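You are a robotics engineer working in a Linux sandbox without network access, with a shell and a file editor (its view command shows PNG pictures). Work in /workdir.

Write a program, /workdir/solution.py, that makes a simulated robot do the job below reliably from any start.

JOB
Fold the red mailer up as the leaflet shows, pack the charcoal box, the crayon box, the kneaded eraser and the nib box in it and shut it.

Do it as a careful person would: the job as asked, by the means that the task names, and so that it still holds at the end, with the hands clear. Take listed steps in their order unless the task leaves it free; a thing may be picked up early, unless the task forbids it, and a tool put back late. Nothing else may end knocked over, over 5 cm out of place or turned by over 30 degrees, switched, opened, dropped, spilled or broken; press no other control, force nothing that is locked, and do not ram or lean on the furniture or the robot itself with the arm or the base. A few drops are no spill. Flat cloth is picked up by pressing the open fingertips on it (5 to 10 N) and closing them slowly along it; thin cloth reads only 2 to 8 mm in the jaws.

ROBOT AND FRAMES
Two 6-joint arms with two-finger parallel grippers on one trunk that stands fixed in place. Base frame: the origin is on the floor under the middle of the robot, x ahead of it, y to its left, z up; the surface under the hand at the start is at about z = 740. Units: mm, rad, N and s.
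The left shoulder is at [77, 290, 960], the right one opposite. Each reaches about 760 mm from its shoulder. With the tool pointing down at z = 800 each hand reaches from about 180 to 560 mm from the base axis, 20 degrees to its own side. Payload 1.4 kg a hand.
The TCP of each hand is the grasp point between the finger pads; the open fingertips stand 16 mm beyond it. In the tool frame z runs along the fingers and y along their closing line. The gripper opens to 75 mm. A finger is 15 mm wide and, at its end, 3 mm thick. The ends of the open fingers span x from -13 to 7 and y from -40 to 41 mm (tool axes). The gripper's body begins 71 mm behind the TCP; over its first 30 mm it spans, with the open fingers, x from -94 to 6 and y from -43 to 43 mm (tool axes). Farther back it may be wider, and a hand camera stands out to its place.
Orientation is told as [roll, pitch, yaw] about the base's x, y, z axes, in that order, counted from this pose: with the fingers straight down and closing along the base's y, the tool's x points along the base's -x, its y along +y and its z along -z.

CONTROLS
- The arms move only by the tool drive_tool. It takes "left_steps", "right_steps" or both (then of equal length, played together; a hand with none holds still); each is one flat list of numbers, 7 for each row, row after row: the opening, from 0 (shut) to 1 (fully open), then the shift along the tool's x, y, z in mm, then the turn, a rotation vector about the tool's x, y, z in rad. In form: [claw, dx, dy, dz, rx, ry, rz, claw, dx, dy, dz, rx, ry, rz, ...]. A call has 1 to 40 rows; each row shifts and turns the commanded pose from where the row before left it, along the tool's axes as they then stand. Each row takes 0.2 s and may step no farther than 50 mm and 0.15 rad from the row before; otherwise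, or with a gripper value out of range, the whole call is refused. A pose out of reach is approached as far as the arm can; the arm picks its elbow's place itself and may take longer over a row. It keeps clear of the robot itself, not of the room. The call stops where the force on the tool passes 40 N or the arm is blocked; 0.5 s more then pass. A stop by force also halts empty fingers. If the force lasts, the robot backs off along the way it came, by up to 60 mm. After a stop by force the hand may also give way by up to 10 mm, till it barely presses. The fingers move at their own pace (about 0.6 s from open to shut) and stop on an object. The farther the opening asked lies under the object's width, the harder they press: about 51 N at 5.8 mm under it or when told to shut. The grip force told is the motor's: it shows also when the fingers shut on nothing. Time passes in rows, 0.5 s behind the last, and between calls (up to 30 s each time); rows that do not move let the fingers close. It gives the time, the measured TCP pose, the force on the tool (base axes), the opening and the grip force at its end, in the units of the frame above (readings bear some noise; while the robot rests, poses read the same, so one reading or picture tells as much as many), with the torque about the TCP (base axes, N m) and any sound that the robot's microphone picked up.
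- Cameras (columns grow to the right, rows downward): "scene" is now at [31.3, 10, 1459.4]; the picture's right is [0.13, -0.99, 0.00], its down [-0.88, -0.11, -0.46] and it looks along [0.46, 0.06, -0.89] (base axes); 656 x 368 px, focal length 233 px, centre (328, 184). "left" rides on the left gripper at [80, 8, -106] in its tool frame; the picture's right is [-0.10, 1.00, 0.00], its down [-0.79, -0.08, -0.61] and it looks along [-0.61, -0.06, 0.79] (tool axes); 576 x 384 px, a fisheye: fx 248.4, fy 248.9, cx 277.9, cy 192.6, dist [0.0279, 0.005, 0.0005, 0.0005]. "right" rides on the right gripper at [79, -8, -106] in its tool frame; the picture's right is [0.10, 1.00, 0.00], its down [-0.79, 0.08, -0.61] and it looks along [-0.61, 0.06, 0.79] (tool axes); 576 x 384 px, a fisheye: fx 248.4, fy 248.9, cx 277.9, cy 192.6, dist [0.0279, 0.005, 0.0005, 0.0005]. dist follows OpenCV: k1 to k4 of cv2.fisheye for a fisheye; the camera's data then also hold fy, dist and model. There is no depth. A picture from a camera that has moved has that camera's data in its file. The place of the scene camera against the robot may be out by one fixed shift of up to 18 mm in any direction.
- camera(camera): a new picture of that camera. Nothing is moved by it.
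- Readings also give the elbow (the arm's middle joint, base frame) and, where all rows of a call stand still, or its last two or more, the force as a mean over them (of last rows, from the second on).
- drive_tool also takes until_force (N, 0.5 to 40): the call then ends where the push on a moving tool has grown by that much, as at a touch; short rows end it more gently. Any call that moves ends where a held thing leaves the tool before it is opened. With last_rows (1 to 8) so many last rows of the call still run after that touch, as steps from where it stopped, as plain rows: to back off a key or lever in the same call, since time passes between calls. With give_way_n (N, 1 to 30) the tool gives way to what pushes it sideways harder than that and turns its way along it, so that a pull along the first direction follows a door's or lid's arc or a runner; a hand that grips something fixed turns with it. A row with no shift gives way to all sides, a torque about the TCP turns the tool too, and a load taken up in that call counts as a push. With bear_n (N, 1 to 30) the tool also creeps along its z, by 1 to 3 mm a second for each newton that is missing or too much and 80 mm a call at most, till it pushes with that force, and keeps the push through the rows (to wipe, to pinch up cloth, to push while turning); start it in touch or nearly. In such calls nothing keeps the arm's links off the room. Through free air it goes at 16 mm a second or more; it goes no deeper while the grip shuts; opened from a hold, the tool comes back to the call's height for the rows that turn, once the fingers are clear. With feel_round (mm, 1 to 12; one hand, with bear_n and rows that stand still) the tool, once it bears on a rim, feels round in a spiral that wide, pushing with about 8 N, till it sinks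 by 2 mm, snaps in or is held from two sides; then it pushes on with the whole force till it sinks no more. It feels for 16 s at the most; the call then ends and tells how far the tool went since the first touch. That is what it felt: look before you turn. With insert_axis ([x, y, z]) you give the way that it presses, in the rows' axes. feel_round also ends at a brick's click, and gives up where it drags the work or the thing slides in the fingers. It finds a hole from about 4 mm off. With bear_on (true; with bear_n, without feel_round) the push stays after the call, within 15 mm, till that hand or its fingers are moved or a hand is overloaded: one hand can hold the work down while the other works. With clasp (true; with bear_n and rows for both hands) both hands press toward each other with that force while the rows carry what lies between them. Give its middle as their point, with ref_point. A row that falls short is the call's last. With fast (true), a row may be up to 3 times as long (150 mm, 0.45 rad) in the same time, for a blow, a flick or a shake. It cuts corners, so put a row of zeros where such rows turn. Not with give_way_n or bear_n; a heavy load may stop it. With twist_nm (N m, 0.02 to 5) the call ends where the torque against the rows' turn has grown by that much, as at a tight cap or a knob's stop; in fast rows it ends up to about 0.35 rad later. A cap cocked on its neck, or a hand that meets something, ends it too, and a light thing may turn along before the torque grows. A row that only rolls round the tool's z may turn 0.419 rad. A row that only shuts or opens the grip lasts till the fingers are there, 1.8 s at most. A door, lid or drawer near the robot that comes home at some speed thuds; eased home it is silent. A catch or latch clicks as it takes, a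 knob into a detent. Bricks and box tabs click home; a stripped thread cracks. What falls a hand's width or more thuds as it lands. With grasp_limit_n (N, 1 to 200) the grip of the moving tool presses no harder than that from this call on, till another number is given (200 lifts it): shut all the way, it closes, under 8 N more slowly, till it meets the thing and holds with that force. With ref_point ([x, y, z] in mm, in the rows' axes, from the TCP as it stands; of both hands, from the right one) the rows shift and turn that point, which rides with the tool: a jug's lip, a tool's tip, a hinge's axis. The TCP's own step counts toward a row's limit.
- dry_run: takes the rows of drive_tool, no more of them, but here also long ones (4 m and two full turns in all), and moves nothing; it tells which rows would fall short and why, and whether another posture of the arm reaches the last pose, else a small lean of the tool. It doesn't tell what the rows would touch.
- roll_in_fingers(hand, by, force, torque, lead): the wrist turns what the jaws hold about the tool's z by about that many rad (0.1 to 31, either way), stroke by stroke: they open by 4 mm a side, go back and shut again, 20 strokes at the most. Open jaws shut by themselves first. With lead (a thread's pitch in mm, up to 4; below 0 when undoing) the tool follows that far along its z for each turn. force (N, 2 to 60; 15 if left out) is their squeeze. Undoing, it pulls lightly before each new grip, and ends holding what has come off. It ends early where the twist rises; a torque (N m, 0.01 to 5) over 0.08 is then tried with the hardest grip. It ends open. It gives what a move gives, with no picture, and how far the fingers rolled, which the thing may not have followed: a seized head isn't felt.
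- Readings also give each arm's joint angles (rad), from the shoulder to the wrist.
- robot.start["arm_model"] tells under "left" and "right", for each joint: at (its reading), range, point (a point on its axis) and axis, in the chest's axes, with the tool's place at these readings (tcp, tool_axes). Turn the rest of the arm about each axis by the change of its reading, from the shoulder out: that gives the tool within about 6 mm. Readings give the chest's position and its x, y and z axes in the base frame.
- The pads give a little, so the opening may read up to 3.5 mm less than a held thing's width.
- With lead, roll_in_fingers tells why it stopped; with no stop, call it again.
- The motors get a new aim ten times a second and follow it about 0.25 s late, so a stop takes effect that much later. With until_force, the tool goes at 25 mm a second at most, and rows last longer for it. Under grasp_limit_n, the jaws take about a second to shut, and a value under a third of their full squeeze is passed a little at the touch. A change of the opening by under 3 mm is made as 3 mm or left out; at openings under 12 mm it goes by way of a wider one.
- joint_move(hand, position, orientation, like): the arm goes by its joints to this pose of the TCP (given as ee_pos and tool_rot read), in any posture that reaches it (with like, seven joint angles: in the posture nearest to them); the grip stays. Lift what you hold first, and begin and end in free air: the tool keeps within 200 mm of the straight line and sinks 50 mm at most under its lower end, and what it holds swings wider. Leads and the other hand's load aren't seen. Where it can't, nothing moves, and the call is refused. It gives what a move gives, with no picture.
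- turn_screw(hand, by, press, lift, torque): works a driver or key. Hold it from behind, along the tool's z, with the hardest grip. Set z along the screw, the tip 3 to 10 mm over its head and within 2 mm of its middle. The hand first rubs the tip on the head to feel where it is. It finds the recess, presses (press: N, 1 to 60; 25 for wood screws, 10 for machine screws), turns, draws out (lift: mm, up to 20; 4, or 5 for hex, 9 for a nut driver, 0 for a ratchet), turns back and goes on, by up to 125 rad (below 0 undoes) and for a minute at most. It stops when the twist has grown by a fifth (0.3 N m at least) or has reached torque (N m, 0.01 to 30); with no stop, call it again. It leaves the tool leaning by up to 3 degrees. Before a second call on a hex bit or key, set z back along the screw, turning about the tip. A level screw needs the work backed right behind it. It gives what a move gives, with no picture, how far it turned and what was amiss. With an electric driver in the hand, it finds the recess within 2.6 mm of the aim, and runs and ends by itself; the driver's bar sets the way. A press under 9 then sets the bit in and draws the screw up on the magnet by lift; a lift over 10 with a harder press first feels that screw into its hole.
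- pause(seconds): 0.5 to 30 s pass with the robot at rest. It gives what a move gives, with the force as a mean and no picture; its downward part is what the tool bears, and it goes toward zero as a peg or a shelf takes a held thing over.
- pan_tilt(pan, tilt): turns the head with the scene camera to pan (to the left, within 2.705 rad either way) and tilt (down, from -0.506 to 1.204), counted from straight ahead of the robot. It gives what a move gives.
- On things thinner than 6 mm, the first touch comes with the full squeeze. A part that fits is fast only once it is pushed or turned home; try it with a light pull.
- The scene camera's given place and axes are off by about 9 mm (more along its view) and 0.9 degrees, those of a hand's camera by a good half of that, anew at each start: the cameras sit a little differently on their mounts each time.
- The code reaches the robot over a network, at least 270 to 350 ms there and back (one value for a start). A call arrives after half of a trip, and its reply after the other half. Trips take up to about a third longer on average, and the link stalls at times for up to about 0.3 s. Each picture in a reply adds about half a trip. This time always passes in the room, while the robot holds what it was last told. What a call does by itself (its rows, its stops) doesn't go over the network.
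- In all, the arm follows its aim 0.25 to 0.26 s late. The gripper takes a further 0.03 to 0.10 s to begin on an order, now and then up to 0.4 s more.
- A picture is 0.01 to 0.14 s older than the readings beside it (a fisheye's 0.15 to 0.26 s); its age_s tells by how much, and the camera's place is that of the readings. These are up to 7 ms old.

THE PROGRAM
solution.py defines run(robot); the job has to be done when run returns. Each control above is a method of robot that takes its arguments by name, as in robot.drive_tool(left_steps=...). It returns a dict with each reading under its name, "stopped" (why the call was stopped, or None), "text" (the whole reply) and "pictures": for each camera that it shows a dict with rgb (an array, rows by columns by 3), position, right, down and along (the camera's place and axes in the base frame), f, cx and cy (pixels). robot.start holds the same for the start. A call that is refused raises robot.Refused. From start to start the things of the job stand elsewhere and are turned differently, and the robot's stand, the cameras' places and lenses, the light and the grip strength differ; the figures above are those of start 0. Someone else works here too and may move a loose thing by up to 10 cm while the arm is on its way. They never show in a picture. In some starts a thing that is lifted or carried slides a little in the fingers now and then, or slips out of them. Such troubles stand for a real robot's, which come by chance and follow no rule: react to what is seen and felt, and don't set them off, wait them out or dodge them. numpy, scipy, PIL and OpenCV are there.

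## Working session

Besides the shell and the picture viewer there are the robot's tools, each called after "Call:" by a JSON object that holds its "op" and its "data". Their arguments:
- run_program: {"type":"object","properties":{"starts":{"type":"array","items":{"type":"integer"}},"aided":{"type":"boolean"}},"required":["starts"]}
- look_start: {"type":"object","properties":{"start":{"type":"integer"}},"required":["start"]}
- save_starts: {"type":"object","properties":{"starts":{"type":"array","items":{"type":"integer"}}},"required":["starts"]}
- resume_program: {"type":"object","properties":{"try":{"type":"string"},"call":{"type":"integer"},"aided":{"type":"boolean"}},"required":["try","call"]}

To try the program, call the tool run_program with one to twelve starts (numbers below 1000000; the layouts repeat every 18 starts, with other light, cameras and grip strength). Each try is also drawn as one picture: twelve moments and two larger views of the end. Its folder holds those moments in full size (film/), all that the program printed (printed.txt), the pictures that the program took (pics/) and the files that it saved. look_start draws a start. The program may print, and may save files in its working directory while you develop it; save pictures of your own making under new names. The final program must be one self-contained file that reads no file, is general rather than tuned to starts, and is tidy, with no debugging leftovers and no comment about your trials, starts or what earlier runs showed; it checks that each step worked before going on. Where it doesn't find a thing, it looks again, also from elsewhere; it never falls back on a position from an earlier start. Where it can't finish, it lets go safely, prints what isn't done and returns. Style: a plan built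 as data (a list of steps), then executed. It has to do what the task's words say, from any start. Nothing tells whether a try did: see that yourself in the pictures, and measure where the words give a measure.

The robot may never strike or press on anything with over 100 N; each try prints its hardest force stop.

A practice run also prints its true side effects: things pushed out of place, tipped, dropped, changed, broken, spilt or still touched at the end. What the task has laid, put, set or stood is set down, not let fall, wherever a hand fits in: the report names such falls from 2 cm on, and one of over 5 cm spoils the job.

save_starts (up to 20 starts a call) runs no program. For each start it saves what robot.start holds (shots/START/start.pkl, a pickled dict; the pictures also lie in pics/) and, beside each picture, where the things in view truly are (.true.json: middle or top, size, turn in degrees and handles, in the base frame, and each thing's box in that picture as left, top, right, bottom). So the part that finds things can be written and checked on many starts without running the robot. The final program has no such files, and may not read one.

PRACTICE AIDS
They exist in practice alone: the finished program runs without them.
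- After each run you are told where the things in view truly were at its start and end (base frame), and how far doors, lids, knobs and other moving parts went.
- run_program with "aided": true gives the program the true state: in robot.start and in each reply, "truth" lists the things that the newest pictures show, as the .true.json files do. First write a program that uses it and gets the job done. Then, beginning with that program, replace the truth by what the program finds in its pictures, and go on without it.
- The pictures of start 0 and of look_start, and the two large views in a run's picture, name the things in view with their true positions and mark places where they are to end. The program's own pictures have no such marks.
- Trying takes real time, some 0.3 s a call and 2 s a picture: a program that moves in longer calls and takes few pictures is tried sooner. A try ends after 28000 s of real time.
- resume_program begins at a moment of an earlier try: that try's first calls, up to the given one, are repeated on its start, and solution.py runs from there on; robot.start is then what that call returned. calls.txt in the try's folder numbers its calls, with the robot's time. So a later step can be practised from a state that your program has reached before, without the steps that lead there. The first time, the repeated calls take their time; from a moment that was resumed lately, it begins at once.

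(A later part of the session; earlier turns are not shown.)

```bash
cd /workdir && cp -r src src_0400 && python tools/final.py && cat src/survey.py src/lid.py
```

```text
unused set()
undefined set()
twice set()
2141 lines; over 120: 0 over 132: []
no doc []
SCENE_SPREAD = np.array([0.012, 0.012, 0.012, 12.0, 12.0, 14.0])


def find_leaflet(view):
    """Points all over the white leaflet, which leans back from its foot, or None."""
    ys = SURVEY_YS[np.abs(SURVEY_YS) < 370]
    grid = table_grid(SURVEY_XS, ys, 0)
    clear, grey = view.at(view.clear, grid) > 0.99, view.at(view.rgb, grid).min(2)
    white = (clear & (grey > 1.55 * np.median(grey[clear]))).astype(np.uint8)
    _, patches, boxes, _ = cv2.connectedComponentsWithStats(cv2.morphologyEx(white, cv2.MORPH_OPEN, disc(1)))
    sheets = [(top, k) for k, (_, top, wide, _, _) in enumerate(boxes) if wide > 35 and SURVEY_XS[top] > 500]
    if not sheets:
        return None
    top, k = min(sheets)
    across = ys[(patches[top:top + 15] == k).any(0)]
    return np.array([(SURVEY_XS[top] + 0.15 * z, y, TABLE + z)
                     for y in np.linspace(across[0], across[-1], 30) for z in range(0, 260, 10)])


def find_edge(view):
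    """How far ahead the table's top begins, behind its dark front face."""
    xs, lines = np.arange(185.0, 420.0, 3.0), []
    for skew in np.linspace(-0.04, 0.04, 9):
        grid = table_grid(xs, SURVEY_YS, 0)
        grid[..., 0] += skew * grid[..., 1]
        hidden = view.at(view.clear * (1 - cv2.dilate(view.red, disc(4))), grid) < 0.99
        rise = gaussian_filter1d(np.log(view.at(view.rgb, grid).mean(2) + 10), 1.0, axis=0, order=1)
        lines.append(np.ma.median(np.ma.array(rise, mask=hidden), axis=1).filled(0))
    return xs[np.maximum(np.max(lines, 0), 0.05).argmax()]


def fit_flat(view, box, windows):
    """The flat blank's pose in a camera's axes and the weights of that measurement, or None."""
    (points, ways), seen = FLAT_EDGES, inv(view.camera) @ box
    for window in windows:
        pixels, normals = edge_normals(view.picture, apply(seen, points), ways @ seen[:3, :3].T)
        found, good = view.red_ends(pixels, normals, window)
        if good.sum() < 60:
            return None

        def miss(x):
            at = project(with_lens(view.picture, x[6:]), apply(twist(x) @ seen, points[good]))
            return ((at - found[good]) * normals[good]).sum(1)
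        for _ in range(4):
            r, J = slopes(miss, np.zeros(9), [1e-5] * 3 + [1e-3] * 6)
            w = 1 / (1 + (r * 8 / window) ** 2)
            H = (J.T * w) @ J
            seen = twist(-np.linalg.solve(H[:6, :6] + 1e-3 * np.eye(6), (J.T * w)[:6] @ r)) @ seen
    if (np.abs(r) < 1.0).sum() < max(60, 0.7 * good.sum()):
        return None
    spread = np.linalg.inv(H + 1e-6 * np.eye(9)) * 0.3 ** 2 + np.diag([1.1e-3] * 3 + [0.3] * 3 + [0.01] * 3) ** 2
    return seen, np.linalg.cholesky(np.linalg.inv(spread)).T


def calibrate(sightings, box):
    """Fits the arms' and cameras' flaws, and the blank's place, to sightings of the flat blank."""
    n = len(FLAW_MEAN)
    mean = np.r_[FLAW_MEAN, FLAW_MEAN, np.zeros(6), place_of(box)]
    spread = np.r_[FLAW_SPREAD, FLAW_SPREAD, SCENE_SPREAD, 40, 40, 0.1]
    spans = {'left': np.arange(n), 'right': np.arange(n, 2 * n), 'scene': np.arange(2 * n, 2 * n + 6)}
    x = mean.copy()
    for tolerance in (1e9, 1e9, 200, 60, 60):
        H, g, misses = np.diag(spread ** -2.0), (x - mean) / spread ** 2, []
        for shot, seen, weights in sightings:
            def miss(y):
                off = inv(shot.camera(y)) @ on_table(*y[-3:]) @ inv(seen)
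                return weights @ np.r_[rotvec(off[:3, :3]), off[:3, 3], y[30:33] if shot.name in HANDS else (0, 0, 0)]
            at = np.r_[spans[shot.name], -3, -2, -1]
            r, J = slopes(miss, x[at], spread[at] * 1e-2)
            H[np.ix_(at, at)] += J.T @ J / (1 + r @ r / tolerance)
            g[at] += J.T @ r / (1 + r @ r / tolerance)
            misses.append(np.linalg.norm(r))
        x = x - np.linalg.solve(H, g)
    return {name: x[at] for name, at in spans.items()}, on_table(*x[-3:]), np.array(misses)


def viewpoints(job, hand, count):
    """Poses over the table from which pictures of the blank tell most about where the fingertips truly go."""
    chance, edges = np.random.default_rng(0), apply(job.box, FLAT_EDGES[0])
    options, wanted, known = [], 0.0, np.eye(30)
    for _ in range(900):
        at = chance.uniform((280, -90, 55), (min(600, job.far - 90), 300, 130)) * (1, SIDE[hand], 1) + TABLE * EZ
        heading, tilt, lean = chance.uniform((0, -45, -25), (360, 45, 45))
        camera = swung(EX, EY, heading)
        way = Way(tool(swung(EZ, np.cross(EZ, camera), tilt), camera, lean), at, 0)
        if ease(hand, way.pose) < 0.25:
            continue
        body, q = np.vstack(arm_parts(hand, way.pose, 0)), joints(hand, way.pose)[0]
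        if body[:, 2].min() < TABLE + 48 or body[:, 0].max() > job.far - 25 or (body[:, 1] * SIDE[hand]).min() < -230:
            continue
        load = gravity(hand, q)

        def moved(y):
            T = true_pose(hand, FLAW_MEAN[:30] + y * FLAW_SPREAD[:30], q, load)
            off = inv(way.pose) @ T @ twist(y[24:] * FLAW_SPREAD[24:30])
            return np.r_[apply(T, TIP), cv2.Rodrigues(off[:3, :3])[0].ravel() / 0.002, off[:3, 3] / 0.5]
        J = slopes(moved, np.zeros(30), np.full(30, 0.01))[1]
        wanted = wanted + J[:3].T @ J[:3]
        u, v = project(job.robot.start['pictures'][hand], apply(inv(way.pose @ job.arms[hand].mount), edges)).T
        if ((np.abs(u - 278) < 235) & (v > 15) & (v < 150 + 1.3 * np.abs(u - 278)) & (v < 340)).mean() > 0.55:
            options.append((J[3:].T @ J[3:], q, way))
    chosen = []
    for _ in range(min(count, len(options))):
        chosen.append(options.pop(np.argmin([np.trace(np.linalg.solve(known + o[0], wanted)) for o in options])))
        known = known + chosen[-1][0]
    q = job.arms[hand].q
    while chosen:
        _, q, way = chosen.pop(np.argmin([np.abs(o[1] - q).sum() for o in chosen]))
        yield way


def survey(job):
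    """Finds the blank and the leaflet, with the hands out of the head's view."""
    job.stand_aside()
    for pan, tilt in ((0.0, 1.05), (0.15, 1.15), (-0.15, 0.9)):
        job.robot.pan_tilt(pan=pan, tilt=tilt)
        shot = job.shot('scene')
        view = shot.view(job.flaws)
        job.box, match = find_mailer(view, on_table(400, 0, 0), job.angles, range(0, 360, 4))
        job.leaflet = find_leaflet(view)
        if match > 0.55 and job.leaflet is not None:
            job.far = job.leaflet[0, 0]
            return shot
    raise Trouble('the flat mailer and its leaflet are not to be seen')


def measure_arms(job):
    """Uses the flat blank as a target to learn where the hands and cameras truly are."""
    shots = [survey(job)]
    for hand in HANDS:
        for way in viewpoints(job, hand, 13):
            job.travel({hand: [way] * 3}, 75, np.eye(4))
            shots.append(job.shot(hand))
        job.stand_aside(hand)
    shots.append(job.shot('scene'))
    for rough in (True, False):
        plain, sightings = {name: np.r_[flaws[:30], 0 * flaws[30:]] for name, flaws in job.flaws.items()}, []
        for shot in shots:
            view = shot.view(plain)
            fit = fit_flat(view, find_mailer(view, job.box, job.angles, range(-12, 13, 3))[0] if rough else job.box,
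                           (12, 6, 3, 3) if shot.name in HANDS else (4, 3, 3))
            sightings += [(shot, *fit)] if fit else []
        job.flaws, job.box, misses = calibrate(sightings, job.box)
    job.tell(len(sightings), misses.round(1), place_of(job.box), job.far)
    good = [shot.name for (shot, _, _), miss in zip(sightings, misses) if miss < 10]
    if min(map(good.count, HANDS)) < 9 or good.count('scene') < 2:
        raise Trouble('the blank was not seen well, or did not lie still')
    for hand, arm in job.arms.items():
        arm.flaws = job.flaws[hand]
        arm.goal = arm.here(arm.goal.opening)
    job.measured, job.views = True, [shots[-1].view(job.flaws)]
    job.near, leaflet = find_edge(job.views[0]), find_leaflet(job.views[0])
    job.leaflet = job.leaflet if leaflet is None else leaflet
    job.tell('near', job.near, job.leaflet[[0, -1]])
def on_lid(job, lid):
    """Flat coordinates of the lid and its flaps -> the box's axes, with the lid at this angle."""
    return frames({**job.angles, 'lid': lid})['lid'] @ pose(None, -CARD / 2 * EZ)


def tip_tuck(job, s):
    """Pinches the tuck flap and folds it far over by laying the lid back under it."""
    hand, grip = WORKER[s], Grip(WORKER[s], 'tuck', (s * 50, 203.8), 45.6, s, 38)

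    def way(lid, slope, depth=22.0, opening=0.0, share=0.0):
        return grip.way(slope - lid, depth, opening, 5 * share, 270 * share).carried(on_lid(job, lid))
    hold_front(job, s)
    lid = job.angles['lid']
    slope = np.clip(lid + job.angles['tuck'], 20, 60)
    job.travel({hand: [way(lid, slope, -25, 50), way(lid, slope, -5, 50)]}, 150)
    job.go(hand, way(lid, slope, opening=50), *[way(lid, slope)] * 3, speed=7)
    job.note('pinch', hand)
    job.go(hand, *[way(*np.array([lid, slope]) * (1 - t) + np.array([-68, 75]) * t, share=min(1, 3 * t))
                   for t in np.linspace(0.1, 1, 8)], *[way(-68, 75, share=1)] * 15, speed=7)
    job.note('tipped', hand, *HANDS)
    job.go(hand, way(-50, 66, share=0.4), way(-30, 55), way(-8, 70), speed=8)
    job.note('back', hand, *HANDS)
    job.angles.update(lid=-27, tuck=80)
    job.go(hand, way(-27, 53), *[way(-27, 53, opening=40)] * 2, way(-27, 53, -25, 40),
           way(-27, 53, -25, 40).but([s * 90, 0, -10]), speed=14)


def tip_wing(job, s):
    """Pinches a wing of the lid and turns it to the front."""
    hand, name = WORKER[s], 'wing' + TAG[s]
    grip = Grip(hand, name, (s * 86.9, 156), 43.1, s, -10)

    def way(angle, depth=14.0, opening=0.0, torque=0.0):
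        return grip.way(angle, depth, opening, torque=torque).carried(on_lid(job, job.angles['lid']))
    start = max(12.0, job.angles[name])
    job.travel({hand: [way(start, -30, 50).but(-40 * EY), way(start, -25, 50), way(start, -5, 50)]}, 100)
    job.go(hand, way(start, opening=50), *[way(start)] * 3, speed=7)
    job.note('pinch', hand)
    job.go(hand, *[way(angle, torque=100) for angle in (*np.linspace(start + 15, 100, 5), *[100] * 8)], speed=8)
    job.note('tipped', hand)
    job.angles[name] = 54
    job.go(hand, way(54), *[way(54, opening=40)] * 2, way(54, -30, 40), speed=12)


def fold_wing(job, s):
    """Pushes a wing nearly flat onto the lid, so that it springs back to square."""
    hand, name = WORKER[s], 'wing' + TAG[s]

    def way(angle, share=1.0, radius=31.0):
        lid = job.angles['lid'] - share * np.interp(angle, (90, 160), (0, 12))
        T = frames({**job.angles, 'lid': lid, name: angle})[name]
        azimuth = np.interp(angle, (30, 90, 165), (12, 28, 64))
        R = tool(swung(swung(s * EX, -EY, azimuth), EZ, 20), swung(s * EX, -EY, azimuth + 90))
        return Way(R, apply(T, (s * (86.9 + radius), 152, -CARD / 2)), 0, share * 85 / radius * T[:3, 2], CORNER)
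    hold_front(job, s)
    if job.angles[name] < 40:
        tip_wing(job, s)
    rest = job.angles[name]
    start = way(rest - 30, 0)
    job.travel({hand: [start.but([s * 35, -25, 0]), start.but(25 * s * EX), start]})
    job.go(hand, *[way(rest + t * (168 - rest), min(1, 2 * t)) for t in np.linspace(0, 1, 9)],
           *[way(168)] * 20, speed=8)
    job.note('wing', hand, hand, 'scene')
    job.angles[name] = 92
    job.go(hand, way(130, 0.5), way(100, 0.1), way(65, 0), way(65, 0).but([s * 40, -20, 0]), speed=10)


def hold_side(job, s):
    """Sets one fingertip against the outside of a side wall, so that the other bears down on the middle of its top."""
    R = leaning(s, 55, 25)
    way = Way(R, (s * 92, -32, 56), 12, -17 * EZ, fingertip(R, EZ, 12))
    job.travel({WORKER[s]: [way.free([s * 40, 0, 30]), way.free([s * 16, 0, 4])]}, 80)
    job.go(WORKER[s], way.free(4 * EZ), way.free(-2 * EZ), way, speed=4)
    job.note('hold', WORKER[s])


def shut(job, s):
    """One fingertip pulls the lid over, the other squeezes the tuck flap in and leads it down behind the front wall."""
    set_straight(job)
    hold_side(job, -s)
    hand, rest = WORKER[s], job.angles['lid']

    def moment(lid):
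        return np.interp(lid - rest, (0, 3, 30, 60), (0, 40, 170, 220))

    def pull(lid, opening=74.0):
        R = tool(swung(EZ, -EY, np.interp(lid, (15, 45), (12, -2))), s * EX, np.interp(lid, (5, 45), (40, 10)))
        T = on_lid(job, lid)
        at = apply(T, (s * 15, 203.8, 0)) - np.interp(lid, (-10, 12), (22, 31)) * swung(EZ, -EY, max(lid, 12))
        force = moment(lid) / np.interp(lid, (5, 20), (99, 68)) * T[:3, 2]
        return Way(R, at, opening, force, fingertip(R, EY, opening, 0.7))

    def astride(lid, y, z, tilt, opening):
        R = tool(swung(EZ, -EY, tilt), s * EX, 10)
        force = -moment(lid) / (51.6 - y - opening / 2) * EZ
        return Way(R, (s * 15, y, z), opening, force, fingertip(R, -EY, opening, 0.7))

    def squeeze(lid, tuck, reach):
        T = frames({**job.angles, 'lid': lid, 'tuck': tuck})
        a, b = [apply(T[name], (0, 203.8 + y, -CARD / 2)) for name, y in (('tuck', reach), ('lid', -reach))]
        return astride(lid, a[1], a[2], lid + tuck / 2 - 90, 4 * round(np.linalg.norm(a - b) / 4 - 0.4))
    start = pull(rest).but(11 * EY)
    job.travel({hand: [start.but([s * 140, -12, 48]), start.but([0, -12, 48])]}, 150)
    job.go(hand, start, speed=15)
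    job.note('touch', hand, *HANDS)
    job.go(hand, *[pull(angle) for angle in (rest, *np.linspace(rest + 3, 51, 7))], speed=6)
    job.note('lid51', hand, *HANDS)
    job.go(hand, *[pull(51, opening) for opening in (68, 62, 56, 52)],
           *[squeeze(*at) for at in np.linspace((49, 84, 32), (55, 118, 30), 10)], speed=3)
    job.note('squeezed', hand, *HANDS)
    job.go(hand, astride(62, -38, 74, 24, 32), astride(73, -42, 62, 24, 32), speed=4)
    job.note('in', hand, *HANDS)
    job.go(hand, astride(74, -48, 60, 21, 38), astride(76, -55, 60, 15, 45), speed=2)
    job.note('free', hand, *HANDS)
    job.go(hand, astride(84, -61, 58, 6, 45), astride(90, -65, 57, -2, 45), speed=1.5)
    job.note('down', hand, *HANDS)
    for press in (10, 20):
        job.go(hand, job.goal(hand).but(force=-press * EZ))
        job.note('press', hand, *HANDS)
    arm = job.arms[hand]
    job.lid_home = arm.here(0, arm.goal.point).at[2] < arm.goal.at[2] + 3
    job.let_up(hand, 40 * EZ)
    job.let_up(WORKER[-s], np.array([-s * 30, 0, 35]))
    job.angles.update(lid=90, tuck=88)


def push_open(job, s):
    """Lays a half shut lid back again, with a fingertip that bears on its tuck flap."""
    hand, rest = WORKER[s], job.angles['lid']

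    def way(lid, share=1.0):
        R = tool(swung(EZ, -EY, np.interp(lid, (-30, 50), (9, 20))), s * EX, np.interp(lid, (5, 45), (40, 10)))
        T = frames({**job.angles, 'lid': lid, 'tuck': max(job.angles['tuck'], 100)})
        along, inward = T['lid'][:3, 1], T['lid'][:3, 2]
        force = -np.interp(lid, (15, 60), (7, 3)) * along - np.interp(rest - lid, (0, 40), (0.5, 2.5)) * inward
        return Way(R, apply(T['tuck'], (0, 219, -CARD / 2)), 0, share * force, CORNER).but((1 - share) * 20 * along)
    release_front(job)
    hold_side(job, -s)
    job.travel({hand: [way(rest, 0).but([s * 140, 0, 30]), way(rest, 0).but(20 * EZ), way(rest, 0)]}, 150)
    job.go(hand, way(rest), way(rest), speed=4)
    job.note('touch', hand, *HANDS)
    job.go(hand, *[way(lid) for lid in np.linspace(rest, 0, 5)], speed=6)
    job.note('half', hand, *HANDS)
    job.go(hand, *[way(lid) for lid in np.linspace(0, -62, 5)], *[way(-62)] * 15, speed=6)
    job.note('open', hand, *HANDS)
    job.angles['lid'] = -20
    job.go(hand, way(-40), way(-20), way(-20, 0), way(-20, 0).but([s * 140, 0, 40]), speed=10)
    job.let_up(WORKER[-s], np.array([-s * 30, 0, 35]))
```

```bash
cd /workdir && cat src/cam.py src/model.py src/eyes.py src/track.py; grep -n "#" solution.py; grep -n -E "open\(|pickle|truth|print\(" solution.py
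```

```text
def camera_pose(picture):
    u, _, vt = np.linalg.svd(np.column_stack([picture['right'], picture['down'], picture['along']]))
    return pose(u @ vt, picture['position'])


def project(picture, p):
    """Pixels of points that are given in the camera's own axes."""
    r = np.maximum(np.hypot(p[..., 0], p[..., 1]), 1e-9)
    if 'dist' in picture:
        t = np.arctan2(r, p[..., 2])
        k, t2 = picture['dist'], t * t
        scale = t * (1 + t2 * (k[0] + t2 * (k[1] + t2 * (k[2] + t2 * k[3])))) / r
    else:
        scale = 1.0 / np.maximum(p[..., 2], 1e-3)
    return np.stack([picture['cx'] - 0.5 + picture['f'] * scale * p[..., 0],
                     picture['cy'] - 0.5 + picture.get('fy', picture['f']) * scale * p[..., 1]], -1)


TABLE, CARD = 740.0, 3.0


def mirrored(half):
    return half + [(-x, y) for x, y in half[::-1]]


def blank():
    """The mailer's panels, flat: name -> parent, point on the crease, crease axis, outline."""
    panels = {
        'floor': (None, (0, 51.6), -EX, mirrored([(98.2, -51.6), (98.2, 51.6)])),
        'front': ('floor', (0, -51.6), -EX,
                  mirrored([(4, -93.6), (9, -97.5), (10.5, -103.7), (94.8, -103.7), (94.8, -51.6)])),
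        'back': ('floor', (0, 51.6), EX, mirrored([(94.8, 51.6), (94.8, 104.5)])),
        'lid': ('back', (0, 104.5), EX, mirrored([(86.9, 104.5), (86.9, 203.8)])),
        'tuck': ('lid', (0, 203.8), EX,
                 mirrored([(82.3, 203.8), (81.6, 232.0), (77.5, 241.0), (69.5, 247.3), (60.0, 249.4)])),
    }
    ear = [(94.8, 54.7), (138.0, 54.7), (141.5, 58.0), (141.5, 85.9), (115.4, 100.8), (94.8, 101.5)]
    for tag, s in (('L', -1), ('R', 1)):
        for name, parent, crease, outline in (
                ('front ear', 'front', 94.8, [(x, -y) for x, y in ear[::-1]]),
                ('back ear', 'back', 94.8, ear),
                ('outer', 'floor', 98.2, [(98.2, -52.6), (151.2, -52.6), (151.2, 52.6), (98.2, 52.6)]),
                ('top', 'outer ' + tag, 151.2, [(151.2, -48.8), (158.2, -48.6), (158.2, 48.6), (151.2, 48.8)]),
                ('inner', 'top ' + tag, 158.2, [(158.2, -48.6), (207.9, -45.5), (207.9, 45.5), (158.2, 48.6)]),
                ('wing', 'lid', 86.9, [(86.9, 107.5), (99.3, 109.6), (113.4, 121.4), (130.0, 147.4),
                                       (130.0, 181.0), (86.9, 196.4)])):
            panels[name + ' ' + tag] = (parent, (s * crease, 0), -s * EY, [(s * x, y) for x, y in outline[::s]])
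    return {name: (parent, np.array([*at, 0.0]), axis, np.array([(x, y, 0.0) for x, y in outline]))
            for name, (parent, at, axis, outline) in panels.items()}


PANELS = blank()


def frames(angles):
    """Each panel's flat coordinates -> the box's axes (origin on the table), for crease angles in degrees."""
    out = {}
    for name, (parent, at, axis, _) in PANELS.items():
        R = turn(axis * np.radians(angles.get(name, 0.0)))
        out[name] = (out[parent] if parent else pose(None, CARD / 2 * EZ)) @ pose(R, at - R @ at)
    return out


def on_table(x, y, yaw):
    return pose(turn(yaw * EZ), (x, y, TABLE))


def place_of(T):
    return np.array([T[0, 3], T[1, 3], np.arctan2(T[1, 0], T[0, 0])])


def along_outline(outline, step, margin):
    """Points along a panel's outline, and the outline's direction at each."""
    points, ways = [], []
    for a, b in zip(outline, np.roll(outline, -1, 0)):
        length = np.linalg.norm(b - a)
        if length > 2 * margin:
            t = np.linspace(margin, length - margin, int(length / step) + 2)
            points.append(a + t[:, None] * (b - a) / length)
            ways.append(np.tile((b - a) / length, (len(t), 1)))
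    return np.vstack(points), np.vstack(ways)


def rims():
    """Points round every panel of the flat blank: place, direction, the panel's number, and whether card ends there."""
    points, ways = zip(*[along_outline(outline, 5.0, 3.0) for *_, outline in PANELS.values()])
    owners = np.repeat(np.arange(len(PANELS)), list(map(len, points)))
    points, ways = np.vstack(points), np.vstack(ways)
    cut = np.array([all(cv2.pointPolygonTest(outline[:, :2].astype(np.float32), (float(x), float(y)), True) < -3.5
                        for *_, outline in PANELS.values()) for x, y, _ in points + 5.0 * np.cross(ways, EZ)])
    crease = np.any([(np.abs(np.cross(points - at, axis)[:, 2]) < 0.3) & np.isin(owners, [k, NAMES.index(parent)])
                     for k, (parent, at, axis, _) in enumerate(PANELS.values()) if parent], 0)
    return points, ways, owners, cut, crease


def panel_map():
    """The number of the panel, counted from 1, at each millimetre of the flat blank."""
    numbers = np.zeros((2 * MAP_REACH + 1, 2 * MAP_REACH + 1), np.uint8)
    for k, (*_, outline) in enumerate(PANELS.values()):
        cv2.fillPoly(numbers, [(outline[:, 1::-1] + MAP_REACH).round().astype(np.int32)], k + 1)
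    return numbers


def hangs_on(name):
    return [name] + hangs_on(PANELS[name][0]) if name else []


NAMES, MAP_REACH = list(PANELS), 260
RIM, RIM_WAYS, RIM_PANEL, RIM_OPEN, RIM_CREASE = rims()
PANEL_MAP = panel_map()
MOVED_BY = np.array([[crease in hangs_on(name) for crease in NAMES[1:]] for name in NAMES])
FLAT_EDGES = RIM[RIM_OPEN] + CARD * EZ, RIM_WAYS[RIM_OPEN]
def sample(image, pixels):
    if not len(pixels):
        return np.zeros(pixels.shape[:-1] + image.shape[2:], np.float32)
    flat = np.asarray(pixels, np.float32).reshape(len(pixels), -1, 2)
    return cv2.remap(image, flat, None, cv2.INTER_LINEAR).reshape(pixels.shape[:-1] + image.shape[2:])


def slopes(f, x, steps):
    r = f(x)
    return r, np.column_stack([(f(x + d) - r) / s for d, s in zip(np.diag(steps), steps)])


def disc(radius):
    return cv2.getStructuringElement(cv2.MORPH_ELLIPSE, (2 * radius + 1, 2 * radius + 1))


def table_grid(xs, ys, height):
    return np.dstack([*np.meshgrid(xs, ys, indexing='ij'), np.full((len(xs), len(ys)), TABLE + height)])


class View:
    """A picture, its camera's true pose, and which of its pixels the robot does not hide."""

    def __init__(self, name, picture, camera):
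        self.name, self.picture, self.camera = name, picture, camera
        self.rgb = picture['rgb'].astype(np.float32)
        r, g, b = cv2.split(self.rgb)
        self.redness = r - (g + b) / 2
        r, g, b = cv2.split(cv2.GaussianBlur(self.rgb, (0, 0), 0.8))
        self.red = ((r > 1.45 * g + 6) & (r > 1.35 * b + 6) & (g - b < 0.2 * (r - b) + 4)).astype(np.float32)
        self.reds = np.dstack([r - g, (r - g) / (r + g + 10)])
        rows, columns = np.indices(r.shape)
        rim = 278 if 'dist' in picture else np.inf
        self.clear = (np.hypot(columns - picture['cx'], rows - picture['cy']) < rim).astype(np.float32)

    def pixels(self, points):
        return project(self.picture, apply(inv(self.camera), points))

    def turned(self, spin):
        other = copy.copy(self)
        other.camera = self.camera @ pose(turn(spin))
        return other

    def without(self, parts, margin):
        """The view with some convex parts masked out."""
        other, mask = copy.copy(self), np.zeros(self.clear.shape, np.uint8)
        for part in parts:
            p = apply(inv(self.camera), (part[:, None] + part).reshape(-1, 3) / 2)
            p = p[p[:, 2] > 0.1 * np.linalg.norm(p, axis=1)]
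            if len(p):
                cv2.fillConvexPoly(mask, cv2.convexHull(project(self.picture, p).round().astype(np.int32)), 1)
        other.clear = self.clear * (1 - cv2.dilate(mask, disc(margin)))
        return other

    def balanced(self, gains=1.0):
        """The view with its colour cast taken out, as the table's top shows that, and with further gains."""
        other, grid = copy.copy(self), table_grid(np.arange(300.0, 660.0, 8.0), np.arange(-400.0, 400.0, 8.0), 0)
        bare = self.at(self.rgb, grid)[self.at(self.clear * (1 - self.red), grid) > 0.99]
        cast = np.median(bare, 0) + 1 if len(bare) > 50 else np.ones(3)
        other.rgb = self.rgb * np.float32(np.clip(cast.mean() / cast, 0.85, 1.18) * gains)
        return other

    def at(self, image, points):
        return sample(image, self.pixels(points))

    def red_ends(self, pixels, normals, window):
        """For each pixel, the sharpest end of red along its outward normal, and whether there is one."""
        t = np.arange(-window - 3, window + 3.1, 0.25)
        profile = sample(self.redness, pixels[:, None] + t[None, :, None] * normals[:, None])
        fall = -4 * gaussian_filter1d(profile, 5, axis=1, order=1)[:, 12:-12]
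        best = fall.argmax(1)
        found = pixels + (t[12:-12][best] - 0.25)[:, None] * normals
        good = (fall.max(1) > 4) & (best > 0) & (best < fall.shape[1] - 1)
        return found, good & (sample(self.clear, found) > 0.99) & (sample(self.clear, pixels) > 0.99)


def with_lens(picture, lens):
    return dict(picture, cx=picture['cx'] + lens[0], cy=picture['cy'] + lens[1], f=picture['f'] + lens[2],
                fy=picture.get('fy', picture['f']) + lens[2])


def edge_normals(picture, points, ways):
    pixels = project(picture, points)
    d = project(picture, points + 0.5 * ways) - pixels
    return pixels, np.column_stack([-d[:, 1], d[:, 0]]) / np.maximum(np.linalg.norm(d, axis=1), 1e-9)[:, None]


class Shot:
    """A picture together with the arms' readings when it was taken."""

    def __init__(self, name, picture, arms):
        self.name, self.picture = name, picture
        self.states = {hand: (arm.q, arm.load(), arm.width) for hand, arm in arms.items()}
        if name in arms:
            self.mount = arms[name].mount
            self.states[name] = (joints(name, camera_pose(picture) @ inv(self.mount))[0], *self.states[name][1:])

    def camera(self, flaws):
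        if self.name not in HANDS:
            return camera_pose(self.picture) @ twist(flaws)
        return true_pose(self.name, flaws, *self.states[self.name][:2]) @ twist(flaws[24:30]) @ self.mount

    def view(self, flaws):
        own = flaws[self.name]
        picture = with_lens(self.picture, own[30:]) if self.name in HANDS else self.picture
        view = View(self.name, picture, self.camera(own))
        for hand, (q, load, width) in self.states.items():
            parts = arm_parts(hand, true_pose(hand, flaws[hand], q, load), width)
            view = view.without(parts[:13] if hand == self.name else parts, 7 if self.name in HANDS else 4)
        return view
SURVEY_XS, SURVEY_YS = np.arange(100.0, 900.0, 4.0), np.arange(-460.0, 460.0, 4.0)
WATCHED = ('front', 'back', 'lid', 'tuck', 'wing L', 'wing R')


def panel_poses(box, angles):
    return box @ np.array(list(frames(angles).values()))


def rim_points(panels):
    return np.einsum('nij,nj->ni', panels[RIM_PANEL, :3, :3], RIM) + panels[RIM_PANEL, :3, 3]


def hits(panels, eye, points):
    """For each panel and each line from an eye to a point, how far along it they meet (1 is at the point)."""
    back = np.linalg.inv(panels)
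    start, ways = back[:, :3, :3] @ eye + back[:, :3, 3], back[:, :3, :3] @ (points - eye).T
    t = -start[:, 2:] / (ways[:, 2] + 1e-9)
    x, y = [np.clip(start[:, i, None] + t * ways[:, i] + MAP_REACH + 0.5, 0, 2 * MAP_REACH).astype(int) for i in (0, 1)]
    return np.where((PANEL_MAP[x, y] == 1 + np.arange(len(panels))[:, None]) & (t > 0), t, np.inf)


class Outline:
    """The mailer's edges that a view should show: where red ends, and cut edges that cross red card as stripes."""

    def __init__(self, view, panels):
        self.view, eye, own = view, view.camera[:3, 3], panels[RIM_PANEL]
        points, ways = [np.einsum('nij,nj->ni', own[:, :3, :3], v) for v in (RIM, RIM_WAYS)]
        points, face = points + own[:, :3, 3], own[:, :3, 2]
        distance = np.linalg.norm(eye - points, axis=1)
        toward = (eye - points) / distance[:, None]
        beyond = np.cross(ways, face)
        facing, edge_on = np.sign((face * toward).sum(1))[:, None], (beyond * toward).sum(1)
        ways, outward = ways * facing, np.cross(ways * facing, toward)
        across = np.linalg.norm(outward, axis=1) + 1e-9
        before = hits(panels, eye, points - 1.5 * beyond)
        before[RIM_PANEL, np.arange(len(RIM))] = np.inf
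        beside = hits(panels, eye, points + 1.8 * outward / across[:, None]).min(0)
        stripe = np.isfinite(beside)
        points = points + CARD / 2 * facing * ~stripe[:, None] * face
        pixels, normals = edge_normals(view.picture, apply(inv(view.camera), points), ways @ view.camera[:3, :3])
        keep = ((before.min(0) > 1) & (beside > 1 - 2.0 / distance) & (across > 0.3) & (distance > 110)
                & (toward @ view.camera[:3, 2] < -0.2) & (sample(view.clear, pixels) > 0.99)
                & (~stripe | (~RIM_CREASE & (edge_on > 0.3))))
        reach = 1.3 + stripe * view.picture['f'] * CARD / 2 * edge_on / across / distance
        self.probes = (reach[:, None] * np.where(stripe[:, None], [-1, 1, 0], [-1, -1, 1]))[keep]
        self.points, self.pixels, self.normals, self.panel = points[keep], pixels[keep], normals[keep], RIM_PANEL[keep]

    def response(self, offsets):
        """How much less red the picture is at each edge than beside it, at offsets along the edge's normal."""
        t = self.probes[:, None, :] + offsets[:, None]
        reds = sample(self.view.reds, self.pixels[:, None, None] + t[..., None] * self.normals[:, None, None])
        return reds[:, :, :2].min(2) - reds[:, :, 2]

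    def borne_out(self):
        return np.clip(self.response(np.array([-0.8, 0.0, 0.8]))[..., 1].max(1) / 0.12, 0, 1)

    def offsets(self, window):
        """How far off each edge is found, in pixels, and whether it is found."""
        t = np.arange(-window, window + 0.1, 0.2)
        fall, share = np.moveaxis(self.response(t), -1, 0)
        merit = fall * (share > 0.06) * (1 - 0.4 * (t / (window + 1)) ** 2)
        best = merit.argmax(1)
        return t[best], (merit.max(1) > 6) & (best > 0) & (best < len(t) - 1)

    def gradients(self):
        return np.column_stack([((self.view.pixels(self.points + 0.1 * e) - self.pixels) * self.normals).sum(1) / 0.1
                                for e in np.eye(3)])


def evidence(views, box, angles):
    """For each edge point that the views should show: how well they bear it out, and its panel's number."""
    panels = panel_poses(box, angles)
    outlines = [Outline(view, panels) for view in views]
    return np.concatenate([o.borne_out() for o in outlines]), np.concatenate([o.panel for o in outlines])


def covered(view, panels):
    """The red area, in square centimetres, that the panels cover in a view, less twice the area that is not red."""
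    mask = np.zeros(view.red.shape, np.uint8)
    pixels = view.pixels(rim_points(panels))
    for k in range(len(panels)):
        cv2.fillPoly(mask, [pixels[RIM_PANEL == k].round().astype(np.int32)], 1)
    scale = np.linalg.norm(view.camera[:3, 3] - panels[0, :3, 3]) / view.picture['f'] / 10
    return ((3 * view.red[mask > 0] - 2) * view.clear[mask > 0]).sum() * scale ** 2


def likeness(views, box, angles):
    area = sum(covered(view, panel_poses(box, angles)) for view in views)
    return (evidence(views, box, angles)[0] - 0.4).sum() + 0.5 * area


def fit_mailer(views, box, angles, windows=(6, 4, 3, 2, 2)):
    """Refines the mailer's pose and creases; each camera may be turned a little, too."""
    n = len(NAMES) + 5
    spread = np.r_[0.01, 0.01, 0.1, 15, 15, 0.5, np.full(n - 6, np.radians(4)),
                   np.repeat([0.003 if view.name in HANDS else 0.001 for view in views], 3)]
    x = np.zeros(len(spread))

    def state():
        return (box @ twist(x[:6]),
                {**angles, **{name: angles[name] + np.degrees(d) for name, d in zip(NAMES[1:], x[6:n])}},
                [view.turned(spin) for view, spin in zip(views, x[n:].reshape(-1, 3))])
    for window in windows:
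        now, creases, turned = state()
        panels, rows, wanted = panel_poses(now, creases), [], []
        axes = np.array([T[:3, :3] @ PANELS[name][2] for name, T in zip(NAMES, panels)])[1:]
        hinges = np.array([apply(T, PANELS[name][1]) for name, T in zip(NAMES, panels)])[1:]
        for k, view in enumerate(turned):
            outline = Outline(view, panels)
            off, found = outline.offsets(window if view.name in HANDS else 1 + window / 2)
            g, p = outline.gradients(), outline.points
            J = np.zeros((len(p), len(x)))
            J[:, :6] = np.hstack([np.cross(p - now[:3, 3], g) @ now[:3, :3], g @ now[:3, :3]])
            J[:, 6:n] = (np.cross(p[:, None] - hinges, g[:, None]) * axes).sum(2) * MOVED_BY[outline.panel]
            J[:, n + 3 * k:n + 3 * k + 3] = -np.cross(p - view.camera[:3, 3], g) @ view.camera[:3, :3]
            rows.append(J[found])
            wanted.append(off[found] + J[found] @ x)
        J, wanted = np.vstack(rows), np.concatenate(wanted)
        for scale in (window, window / 2, window / 3, window / 4):
            weighed = J.T / (1 + ((wanted - J @ x) / scale) ** 2) / 0.7 ** 2
            x = np.linalg.solve(weighed @ J + np.diag(spread ** -2.0), weighed @ wanted)
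    return state()


def find_mailer(view, box, angles, turns):
    """The mailer's rough pose, from the patch of table that it covers with red, and how well that matches."""
    eye, options = view.camera[:3, 3], []
    signs = view.at((2 * view.red - 1) * view.clear, table_grid(SURVEY_XS, SURVEY_YS, CARD))
    for yaw in place_of(box)[2] + np.radians(turns):
        shape = np.zeros((141, 141), np.uint8)
        for T, (*_, outline) in zip(panel_poses(on_table(*box[:2, 3], yaw), angles), PANELS.values()):
            sight = apply(T, outline) - eye
            patch = eye + sight * (TABLE + CARD - eye[2]) / sight[:, 2:] - box[:3, 3]
            cv2.fillPoly(shape, [(70 + patch[:, 1::-1] / 4).round().astype(np.int32)], 1)
        pattern = 2 * shape.astype(np.float32) - cv2.dilate(shape, disc(6))
        score = cv2.filter2D(signs, -1, pattern / np.abs(pattern).sum(), borderType=cv2.BORDER_CONSTANT)
        i, j = np.unravel_index(score.argmax(), score.shape)
        options.append((score[i, j], SURVEY_XS[i], SURVEY_YS[j], yaw))
    return on_table(*max(options)[1:]), max(options)[0]


def variants(angles, name):
    """The states that one crease can give; with its back wall half up, the blank may rock onto its lid."""
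    low, high, step = (-55, 92, 2.0) if name == 'lid' else (-15, 91 if name.startswith(('outer', 'top')) else 112, 3.0)
    states = [{**angles, name: a, name.replace('top', 'inner'): a} for a in np.arange(low, high, step)]
    if name == 'back':
        return [{**state, 'floor': rocked}
                for state in states for rocked in {0.0, state[name] * (12 < state[name] < 70)}]
    return states


def follow(views, box, angles, creases):
    """The mailer's state, with some creases sought over their whole range, and the share of its edges borne out."""
    angles, turned = dict(angles), views
    for _ in range(3 if creases else 2):
        for name in creases:
            angles = max(variants(angles, name),
                         key=lambda tried: likeness(turned, box, tried) - abs(tried[name] - angles[name]) / 40)
        fitted, found, turned = fit_mailer(views, box, angles)
        box = on_table(*place_of(fitted))
    angles.update({name: found[name] for name in (*WATCHED, *creases) if not name.startswith('top')})
    return evidence(turned, fitted, found)[0].mean(), box, angles


def track(views, box, angles, creases):
    """Follows the mailer from its last state; where that fits badly, seeks its place and all its creases anew."""
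    best = follow(views, box, angles, creases)
    for sought, least in ((creases, 0.8), ([name for name in NAMES[1:] if not name.startswith('inner')], 0.72)):
        if best[0] < least:
            rough = find_mailer(views[0], box, angles, range(0, 360, 4))[0]
            best = max([best] + [follow(views, at, angles, sought) for at in (rough, best[1])], key=lambda fit: fit[0])
    return best
21:# ---- Poses and the arms' kinematics ----
118:# ---- Lenses ----
138:# ---- The mailer ----
236:# ---- The arms' flaws and shapes ----
314:# ---- Pictures ----
428:# ---- Seeing the mailer ----
604:# ---- Seeing the things to pack ----
675:# ---- Moving the arms ----
850:# ---- Ways to hold flaps ----
948:# ---- The state of the job ----
1088:# ---- Steps: survey and calibration ----
1244:# ---- Steps: the flat blank and its long walls ----
1438:# ---- Steps: ears and side walls ----
1649:# ---- Steps: the lid ----
1784:# ---- Steps: the things to pack ----
2051:# ---- The plan ----
614:def footprint(name, margin=0.0):
651:                          for top in (footprint(name, margin) @ R.T for margin in (0, 7))]
1763:def push_open(job, s):
1835:    corners = apply(place, footprint(name, margin))
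1847:            if in_the_way(job, name, spot, 10) or any(gap_to(other, at, apply(spot, footprint(name))) < 35
2012:    return np.abs(apply(inv(job.box) @ job.items[name], footprint(name))[:, 0]).max() - 79
2040:        push_open(job, 1)
2115:        print('%s: %s' % (step.name, trouble))
2138:            print('Not done: ' + '; '.join(step.name for step in PLAN[number:]))
2140:    print('The mailer is folded, packed and shut.')
```

Call:
{"op": "run_program", "data": {"starts": [79,80,81,82,83,84,85,86,87,88,89,90]}}

```text
start 79: the program ran to its end; ended at 1208 s after 418 calls; force stops 0; side effects: none; picture: runs/106_start79/film.png
truly, at the start (base frame, mm): red mailer middle [399.0, -32.0, 741.0], turned 93.0 degrees; charcoal box middle [335.0, 263.0, 748.0], turned 101.0 degrees; red mailer inside top [395.0, -32.0, 743.0], turned 93.0 degrees; crayon box middle [424.0, -293.0, 748.0], turned 94.0 degrees; kneaded eraser middle [520.0, 243.0, 748.0], turned -178.0 degrees; nib box middle [326.0, -426.0, 748.0], turned -31.0 degrees; red mailer right lid wing middle [240.0, 67.0, 741.0], turned to 0.0 degrees (shut 90.0, open 0.0); red mailer right back ear middle [318.0, 82.0, 741.0], turned to 0.0 degrees (shut 90.0, open 0.0); red mailer lid middle [245.0, -39.0, 741.0], turned to -0.0 degrees (shut 90.0, open 0.0); red mailer left back ear middle [328.0, -152.0, 741.0], turned to 0.0 degrees (shut 90.0, open 0.0); red mailer back wall middle [321.0, -35.0, 741.0], turned to -0.0 degrees (shut 90.0, open 0.0); red mailer left inner wall middle [408.0, -215.0, 741.0], turned to -0.0 degrees (shut 90.0, open 0.0); red mailer right outer wall middle [394.0, 93.0, 741.0], turned to -0.0 degrees (shut 90.0, open 0.0); red mailer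 left wall top middle [406.0, -187.0, 741.0], turned to -0.0 degrees (shut 90.0, open 0.0); red mailer right wall top middle [392.0, 123.0, 741.0], turned to -0.0 degrees (shut 90.0, open 0.0); red mailer left outer wall middle [405.0, -157.0, 741.0], turned to -0.0 degrees (shut 90.0, open 0.0)
truly, at the end (base frame, mm): red mailer right wall top middle [401.0, -99.0, 794.0], turned to 94.7 degrees (shut 90.0, open 0.0); red mailer right outer wall middle [400.0, -102.0, 768.0], turned to 89.5 degrees (shut 90.0, open 0.0); red mailer left wall top middle [419.0, 91.0, 794.0], turned to 94.8 degrees (shut 90.0, open 0.0); red mailer right inner wall middle [401.0, -95.0, 768.0], turned to 84.5 degrees (shut 90.0, open 0.0); red mailer right lid wing middle [402.0, -91.0, 773.0], turned to 88.8 degrees (shut 90.0, open 0.0); red mailer left outer wall middle [419.0, 94.0, 768.0], turned to 89.5 degrees (shut 90.0, open 0.0); red mailer left inner wall middle [418.0, 87.0, 768.0], turned to 84.4 degrees (shut 90.0, open 0.0); red mailer left lid wing middle [418.0, 81.0, 773.0], turned to 93.6 degrees (shut 90.0, open 0.0); red mailer lid middle [410.0, -4.0, 792.0], turned to 91.3 degrees (shut 90.0, open 0.0); red mailer front wall middle [358.0, 1.0, 768.0], turned to 89.2 degrees (shut 90.0, open 0.0); red mailer tuck flap middle [361.0, 1.0, 767.0], turned to 88.2 degrees (shut 90.0, open 0.0); red mailer back wall middle [460.0, -9.0, 768.0], turned to 91.2 degrees (shut 90.0, open 0.0); straight arm middle [489.0, -671.0, 747.0], turned -84.0 degrees
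truly, parts that move: red mailer right lid wing turns from 90 (shut) to 0 (open) degrees: 0 at the start, 0 to 152.9 on the way, 88.8 at the end; red mailer right back ear turns from 90 (shut) to 0 (open) degrees: 0 at the start, -27.9 to 141.8 on the way, 89.4 at the end; red mailer lid turns from 90 (shut) to 0 (open) degrees: -0 at the start, -62.9 to 91.4 on the way, 91.3 at the end; red mailer left back ear turns from 90 (shut) to 0 (open) degrees: 0 at the start, -27.9 to 140.8 on the way, 89.4 at the end; red mailer back wall turns from 90 (shut) to 0 (open) degrees: -0 at the start, -0 to 146.6 on the way, 91.2 at the end; red mailer left inner wall turns from 90 (shut) to 0 (open) degrees: -0 at the start, -0 to 110.3 on the way, 84.4 at the end; red mailer right outer wall turns from 90 (shut) to 0 (open) degrees: -0 at the start, -0 to 90.5 on the way, 89.5 at the end; red mailer left wall top turns from 90 (shut) to 0 (open) degrees: -0 at the start, -0 to 95 on the way, 94.8 at the end
The mailer is folded, packed and shut.

start 80: the program ran to its end; ended at 1288 s after 436 calls; force stops 0; side effects: none; picture: runs/106_start80/film.png
truly, at the start (base frame, mm): red mailer middle [409.0, 67.0, 741.0], turned 111.0 degrees; charcoal box middle [368.0, 353.0, 748.0], turned 37.0 degrees; red mailer inside top [405.0, 65.0, 743.0], turned 111.0 degrees; crayon box middle [407.0, -269.0, 748.0], turned 60.0 degrees; kneaded eraser middle [481.0, 293.0, 748.0], turned 76.0 degrees; nib box middle [485.0, -312.0, 748.0], turned -100.0 degrees; red mailer right back ear middle [295.0, 149.0, 741.0], turned to 0.0 degrees (shut 90.0, open 0.0); red mailer left lid wing middle [302.0, -88.0, 741.0], turned to 0.0 degrees (shut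 90.0, open 0.0); red mailer right outer wall middle [364.0, 183.0, 741.0], turned to -0.0 degrees (shut 90.0, open 0.0); red mailer right lid wing middle [226.0, 110.0, 741.0], turned to 0.0 degrees (shut 90.0, open 0.0); red mailer right wall top middle [353.0, 211.0, 741.0], turned to 0.0 degrees (shut 90.0, open 0.0); red mailer left back ear middle [379.0, -70.0, 741.0], turned to 0.0 degrees (shut 90.0, open 0.0); red mailer back wall middle [336.0, 39.0, 741.0], turned to -0.0 degrees (shut 90.0, open 0.0); red mailer right inner wall middle [343.0, 238.0, 741.0], turned to 0.0 degrees (shut 90.0, open 0.0); red mailer lid middle [264.0, 11.0, 741.0], turned to -0.0 degrees (shut 90.0, open 0.0); red mailer right front ear middle [438.0, 204.0, 741.0], turned to -0.0 degrees (shut 90.0, open 0.0)
truly, at the end (base frame, mm): red mailer right wall top middle [406.0, -96.0, 794.0], turned to 94.7 degrees (shut 90.0, open 0.0); red mailer left wall top middle [418.0, 94.0, 794.0], turned to 94.9 degrees (shut 90.0, open 0.0); red mailer right outer wall middle [406.0, -99.0, 768.0], turned to 89.5 degrees (shut 90.0, open 0.0); red mailer right inner wall middle [406.0, -92.0, 768.0], turned to 84.5 degrees (shut 90.0, open 0.0); red mailer right lid wing middle [407.0, -87.0, 773.0], turned to 92.6 degrees (shut 90.0, open 0.0); red mailer left outer wall middle [418.0, 97.0, 768.0], turned to 89.5 degrees (shut 90.0, open 0.0); red mailer left inner wall middle [418.0, 90.0, 768.0], turned to 84.3 degrees (shut 90.0, open 0.0); red mailer left lid wing middle [418.0, 85.0, 773.0], turned to 93.6 degrees (shut 90.0, open 0.0); red mailer lid middle [413.0, -1.0, 793.0], turned to 91.3 degrees (shut 90.0, open 0.0); red mailer front wall middle [360.0, 2.0, 768.0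], turned to 89.5 degrees (shut 90.0, open 0.0); red mailer tuck flap middle [363.0, 2.0, 767.0], turned to 88.2 degrees (shut 90.0, open 0.0); red mailer back wall middle [463.0, -4.0, 768.0], turned to 91.0 degrees (shut 90.0, open 0.0); straight arm middle [489.0, -671.0, 747.0], turned -84.0 degrees
truly, parts that move: red mailer right back ear turns from 90 (shut) to 0 (open) degrees: 0 at the start, -27.9 to 141.2 on the way, 89.4 at the end; red mailer left lid wing turns from 90 (shut) to 0 (open) degrees: 0 at the start, 0 to 161.6 on the way, 93.6 at the end; red mailer right outer wall turns from 90 (shut) to 0 (open) degrees: -0 at the start, -0 to 90.5 on the way, 89.5 at the end; red mailer right lid wing turns from 90 (shut) to 0 (open) degrees: 0 at the start, 0 to 160.2 on the way, 92.6 at the end; red mailer right wall top turns from 90 (shut) to 0 (open) degrees: 0 at the start, -0.1 to 96.9 on the way, 94.7 at the end; red mailer left back ear turns from 90 (shut) to 0 (open) degrees: 0 at the start, -27.9 to 143.2 on the way, 89.4 at the end; red mailer back wall turns from 90 (shut) to 0 (open) degrees: -0 at the start, -0 to 146.7 on the way, 91 at the end; red mailer right inner wall turns from 90 (shut) to 0 (open) degrees: 0 at the start, 0 to 111.2 on the way, 84.5 at the end
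The mailer is folded, packed and shut.

start 81: the program ran to its end; ended at 1463 s after 469 calls; force stops 0; side effects: none; picture: runs/106_start81/film.png
truly, at the start (base frame, mm): red mailer middle [460.0, 33.0, 741.0], turned -61.0 degrees; charcoal box middle [580.0, 281.0, 748.0], turned 8.0 degrees; red mailer inside top [463.0, 35.0, 743.0], turned -61.0 degrees; crayon box middle [564.0, -234.0, 748.0], turned 174.0 degrees; kneaded eraser middle [702.0, 268.0, 748.0], turned -73.0 degrees; nib box middle [554.0, -408.0, 748.0], turned -144.0 degrees; red mailer right front ear middle [450.0, -107.0, 741.0], turned to -0.0 degrees (shut 90.0, open 0.0); red mailer front wall middle [392.0, -5.0, 741.0], turned to 0.0 degrees (shut 90.0, open 0.0); red mailer right outer wall middle [520.0, -77.0, 741.0], turned to -0.0 degrees (shut 90.0, open 0.0); red mailer right wall top middle [535.0, -103.0, 741.0], turned to -0.0 degrees (shut 90.0, open 0.0); red mailer right inner wall middle [549.0, -128.0, 741.0], turned to 0.0 degrees (shut 90.0, open 0.0); red mailer right back ear middle [584.0, -33.0, 741.0], turned to 0.0 degrees (shut 90.0, open 0.0); red mailer left front ear middle [336.0, 98.0, 741.0], turned to -0.0 degrees (shut 90.0, open 0.0); red mailer back wall middle [528.0, 71.0, 741.0], turned to -0.0 degrees (shut 90.0, open 0.0); red mailer left outer wall middle [399.0, 142.0, 741.0], turned to -0.0 degrees (shut 90.0, open 0.0); red mailer left inner wall middle [371.0, 194.0, 741.0], turned to -0.0 degrees (shut 90.0, open 0.0)
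truly, at the end (base frame, mm): red mailer right wall top middle [411.0, -98.0, 794.0], turned to 94.7 degrees (shut 90.0, open 0.0); red mailer right outer wall middle [411.0, -101.0, 768.0], turned to 89.5 degrees (shut 90.0, open 0.0); red mailer left wall top middle [431.0, 92.0, 794.0], turned to 94.9 degrees (shut 90.0, open 0.0); red mailer right inner wall middle [412.0, -94.0, 768.0], turned to 84.5 degrees (shut 90.0, open 0.0); red mailer right lid wing middle [412.0, -90.0, 773.0], turned to 88.8 degrees (shut 90.0, open 0.0); red mailer left outer wall middle [431.0, 95.0, 768.0], turned to 89.5 degrees (shut 90.0, open 0.0); red mailer left inner wall middle [430.0, 88.0, 768.0], turned to 84.3 degrees (shut 90.0, open 0.0); red mailer left lid wing middle [430.0, 82.0, 773.0], turned to 94.0 degrees (shut 90.0, open 0.0); red mailer lid middle [421.0, -3.0, 792.0], turned to 91.3 degrees (shut 90.0, open 0.0); red mailer front wall middle [369.0, 2.0, 768.0], turned to 89.2 degrees (shut 90.0, open 0.0); red mailer tuck flap middle [372.0, 2.0, 767.0], turned to 88.2 degrees (shut 90.0, open 0.0); red mailer back wall middle [472.0, -8.0, 768.0], turned to 91.3 degrees (shut 90.0, open 0.0); bent leg middle [459.0, -683.0, 751.0], turned -95.0 degrees; straight arm middle [589.0, -621.0, 747.0], turned -84.0 degrees
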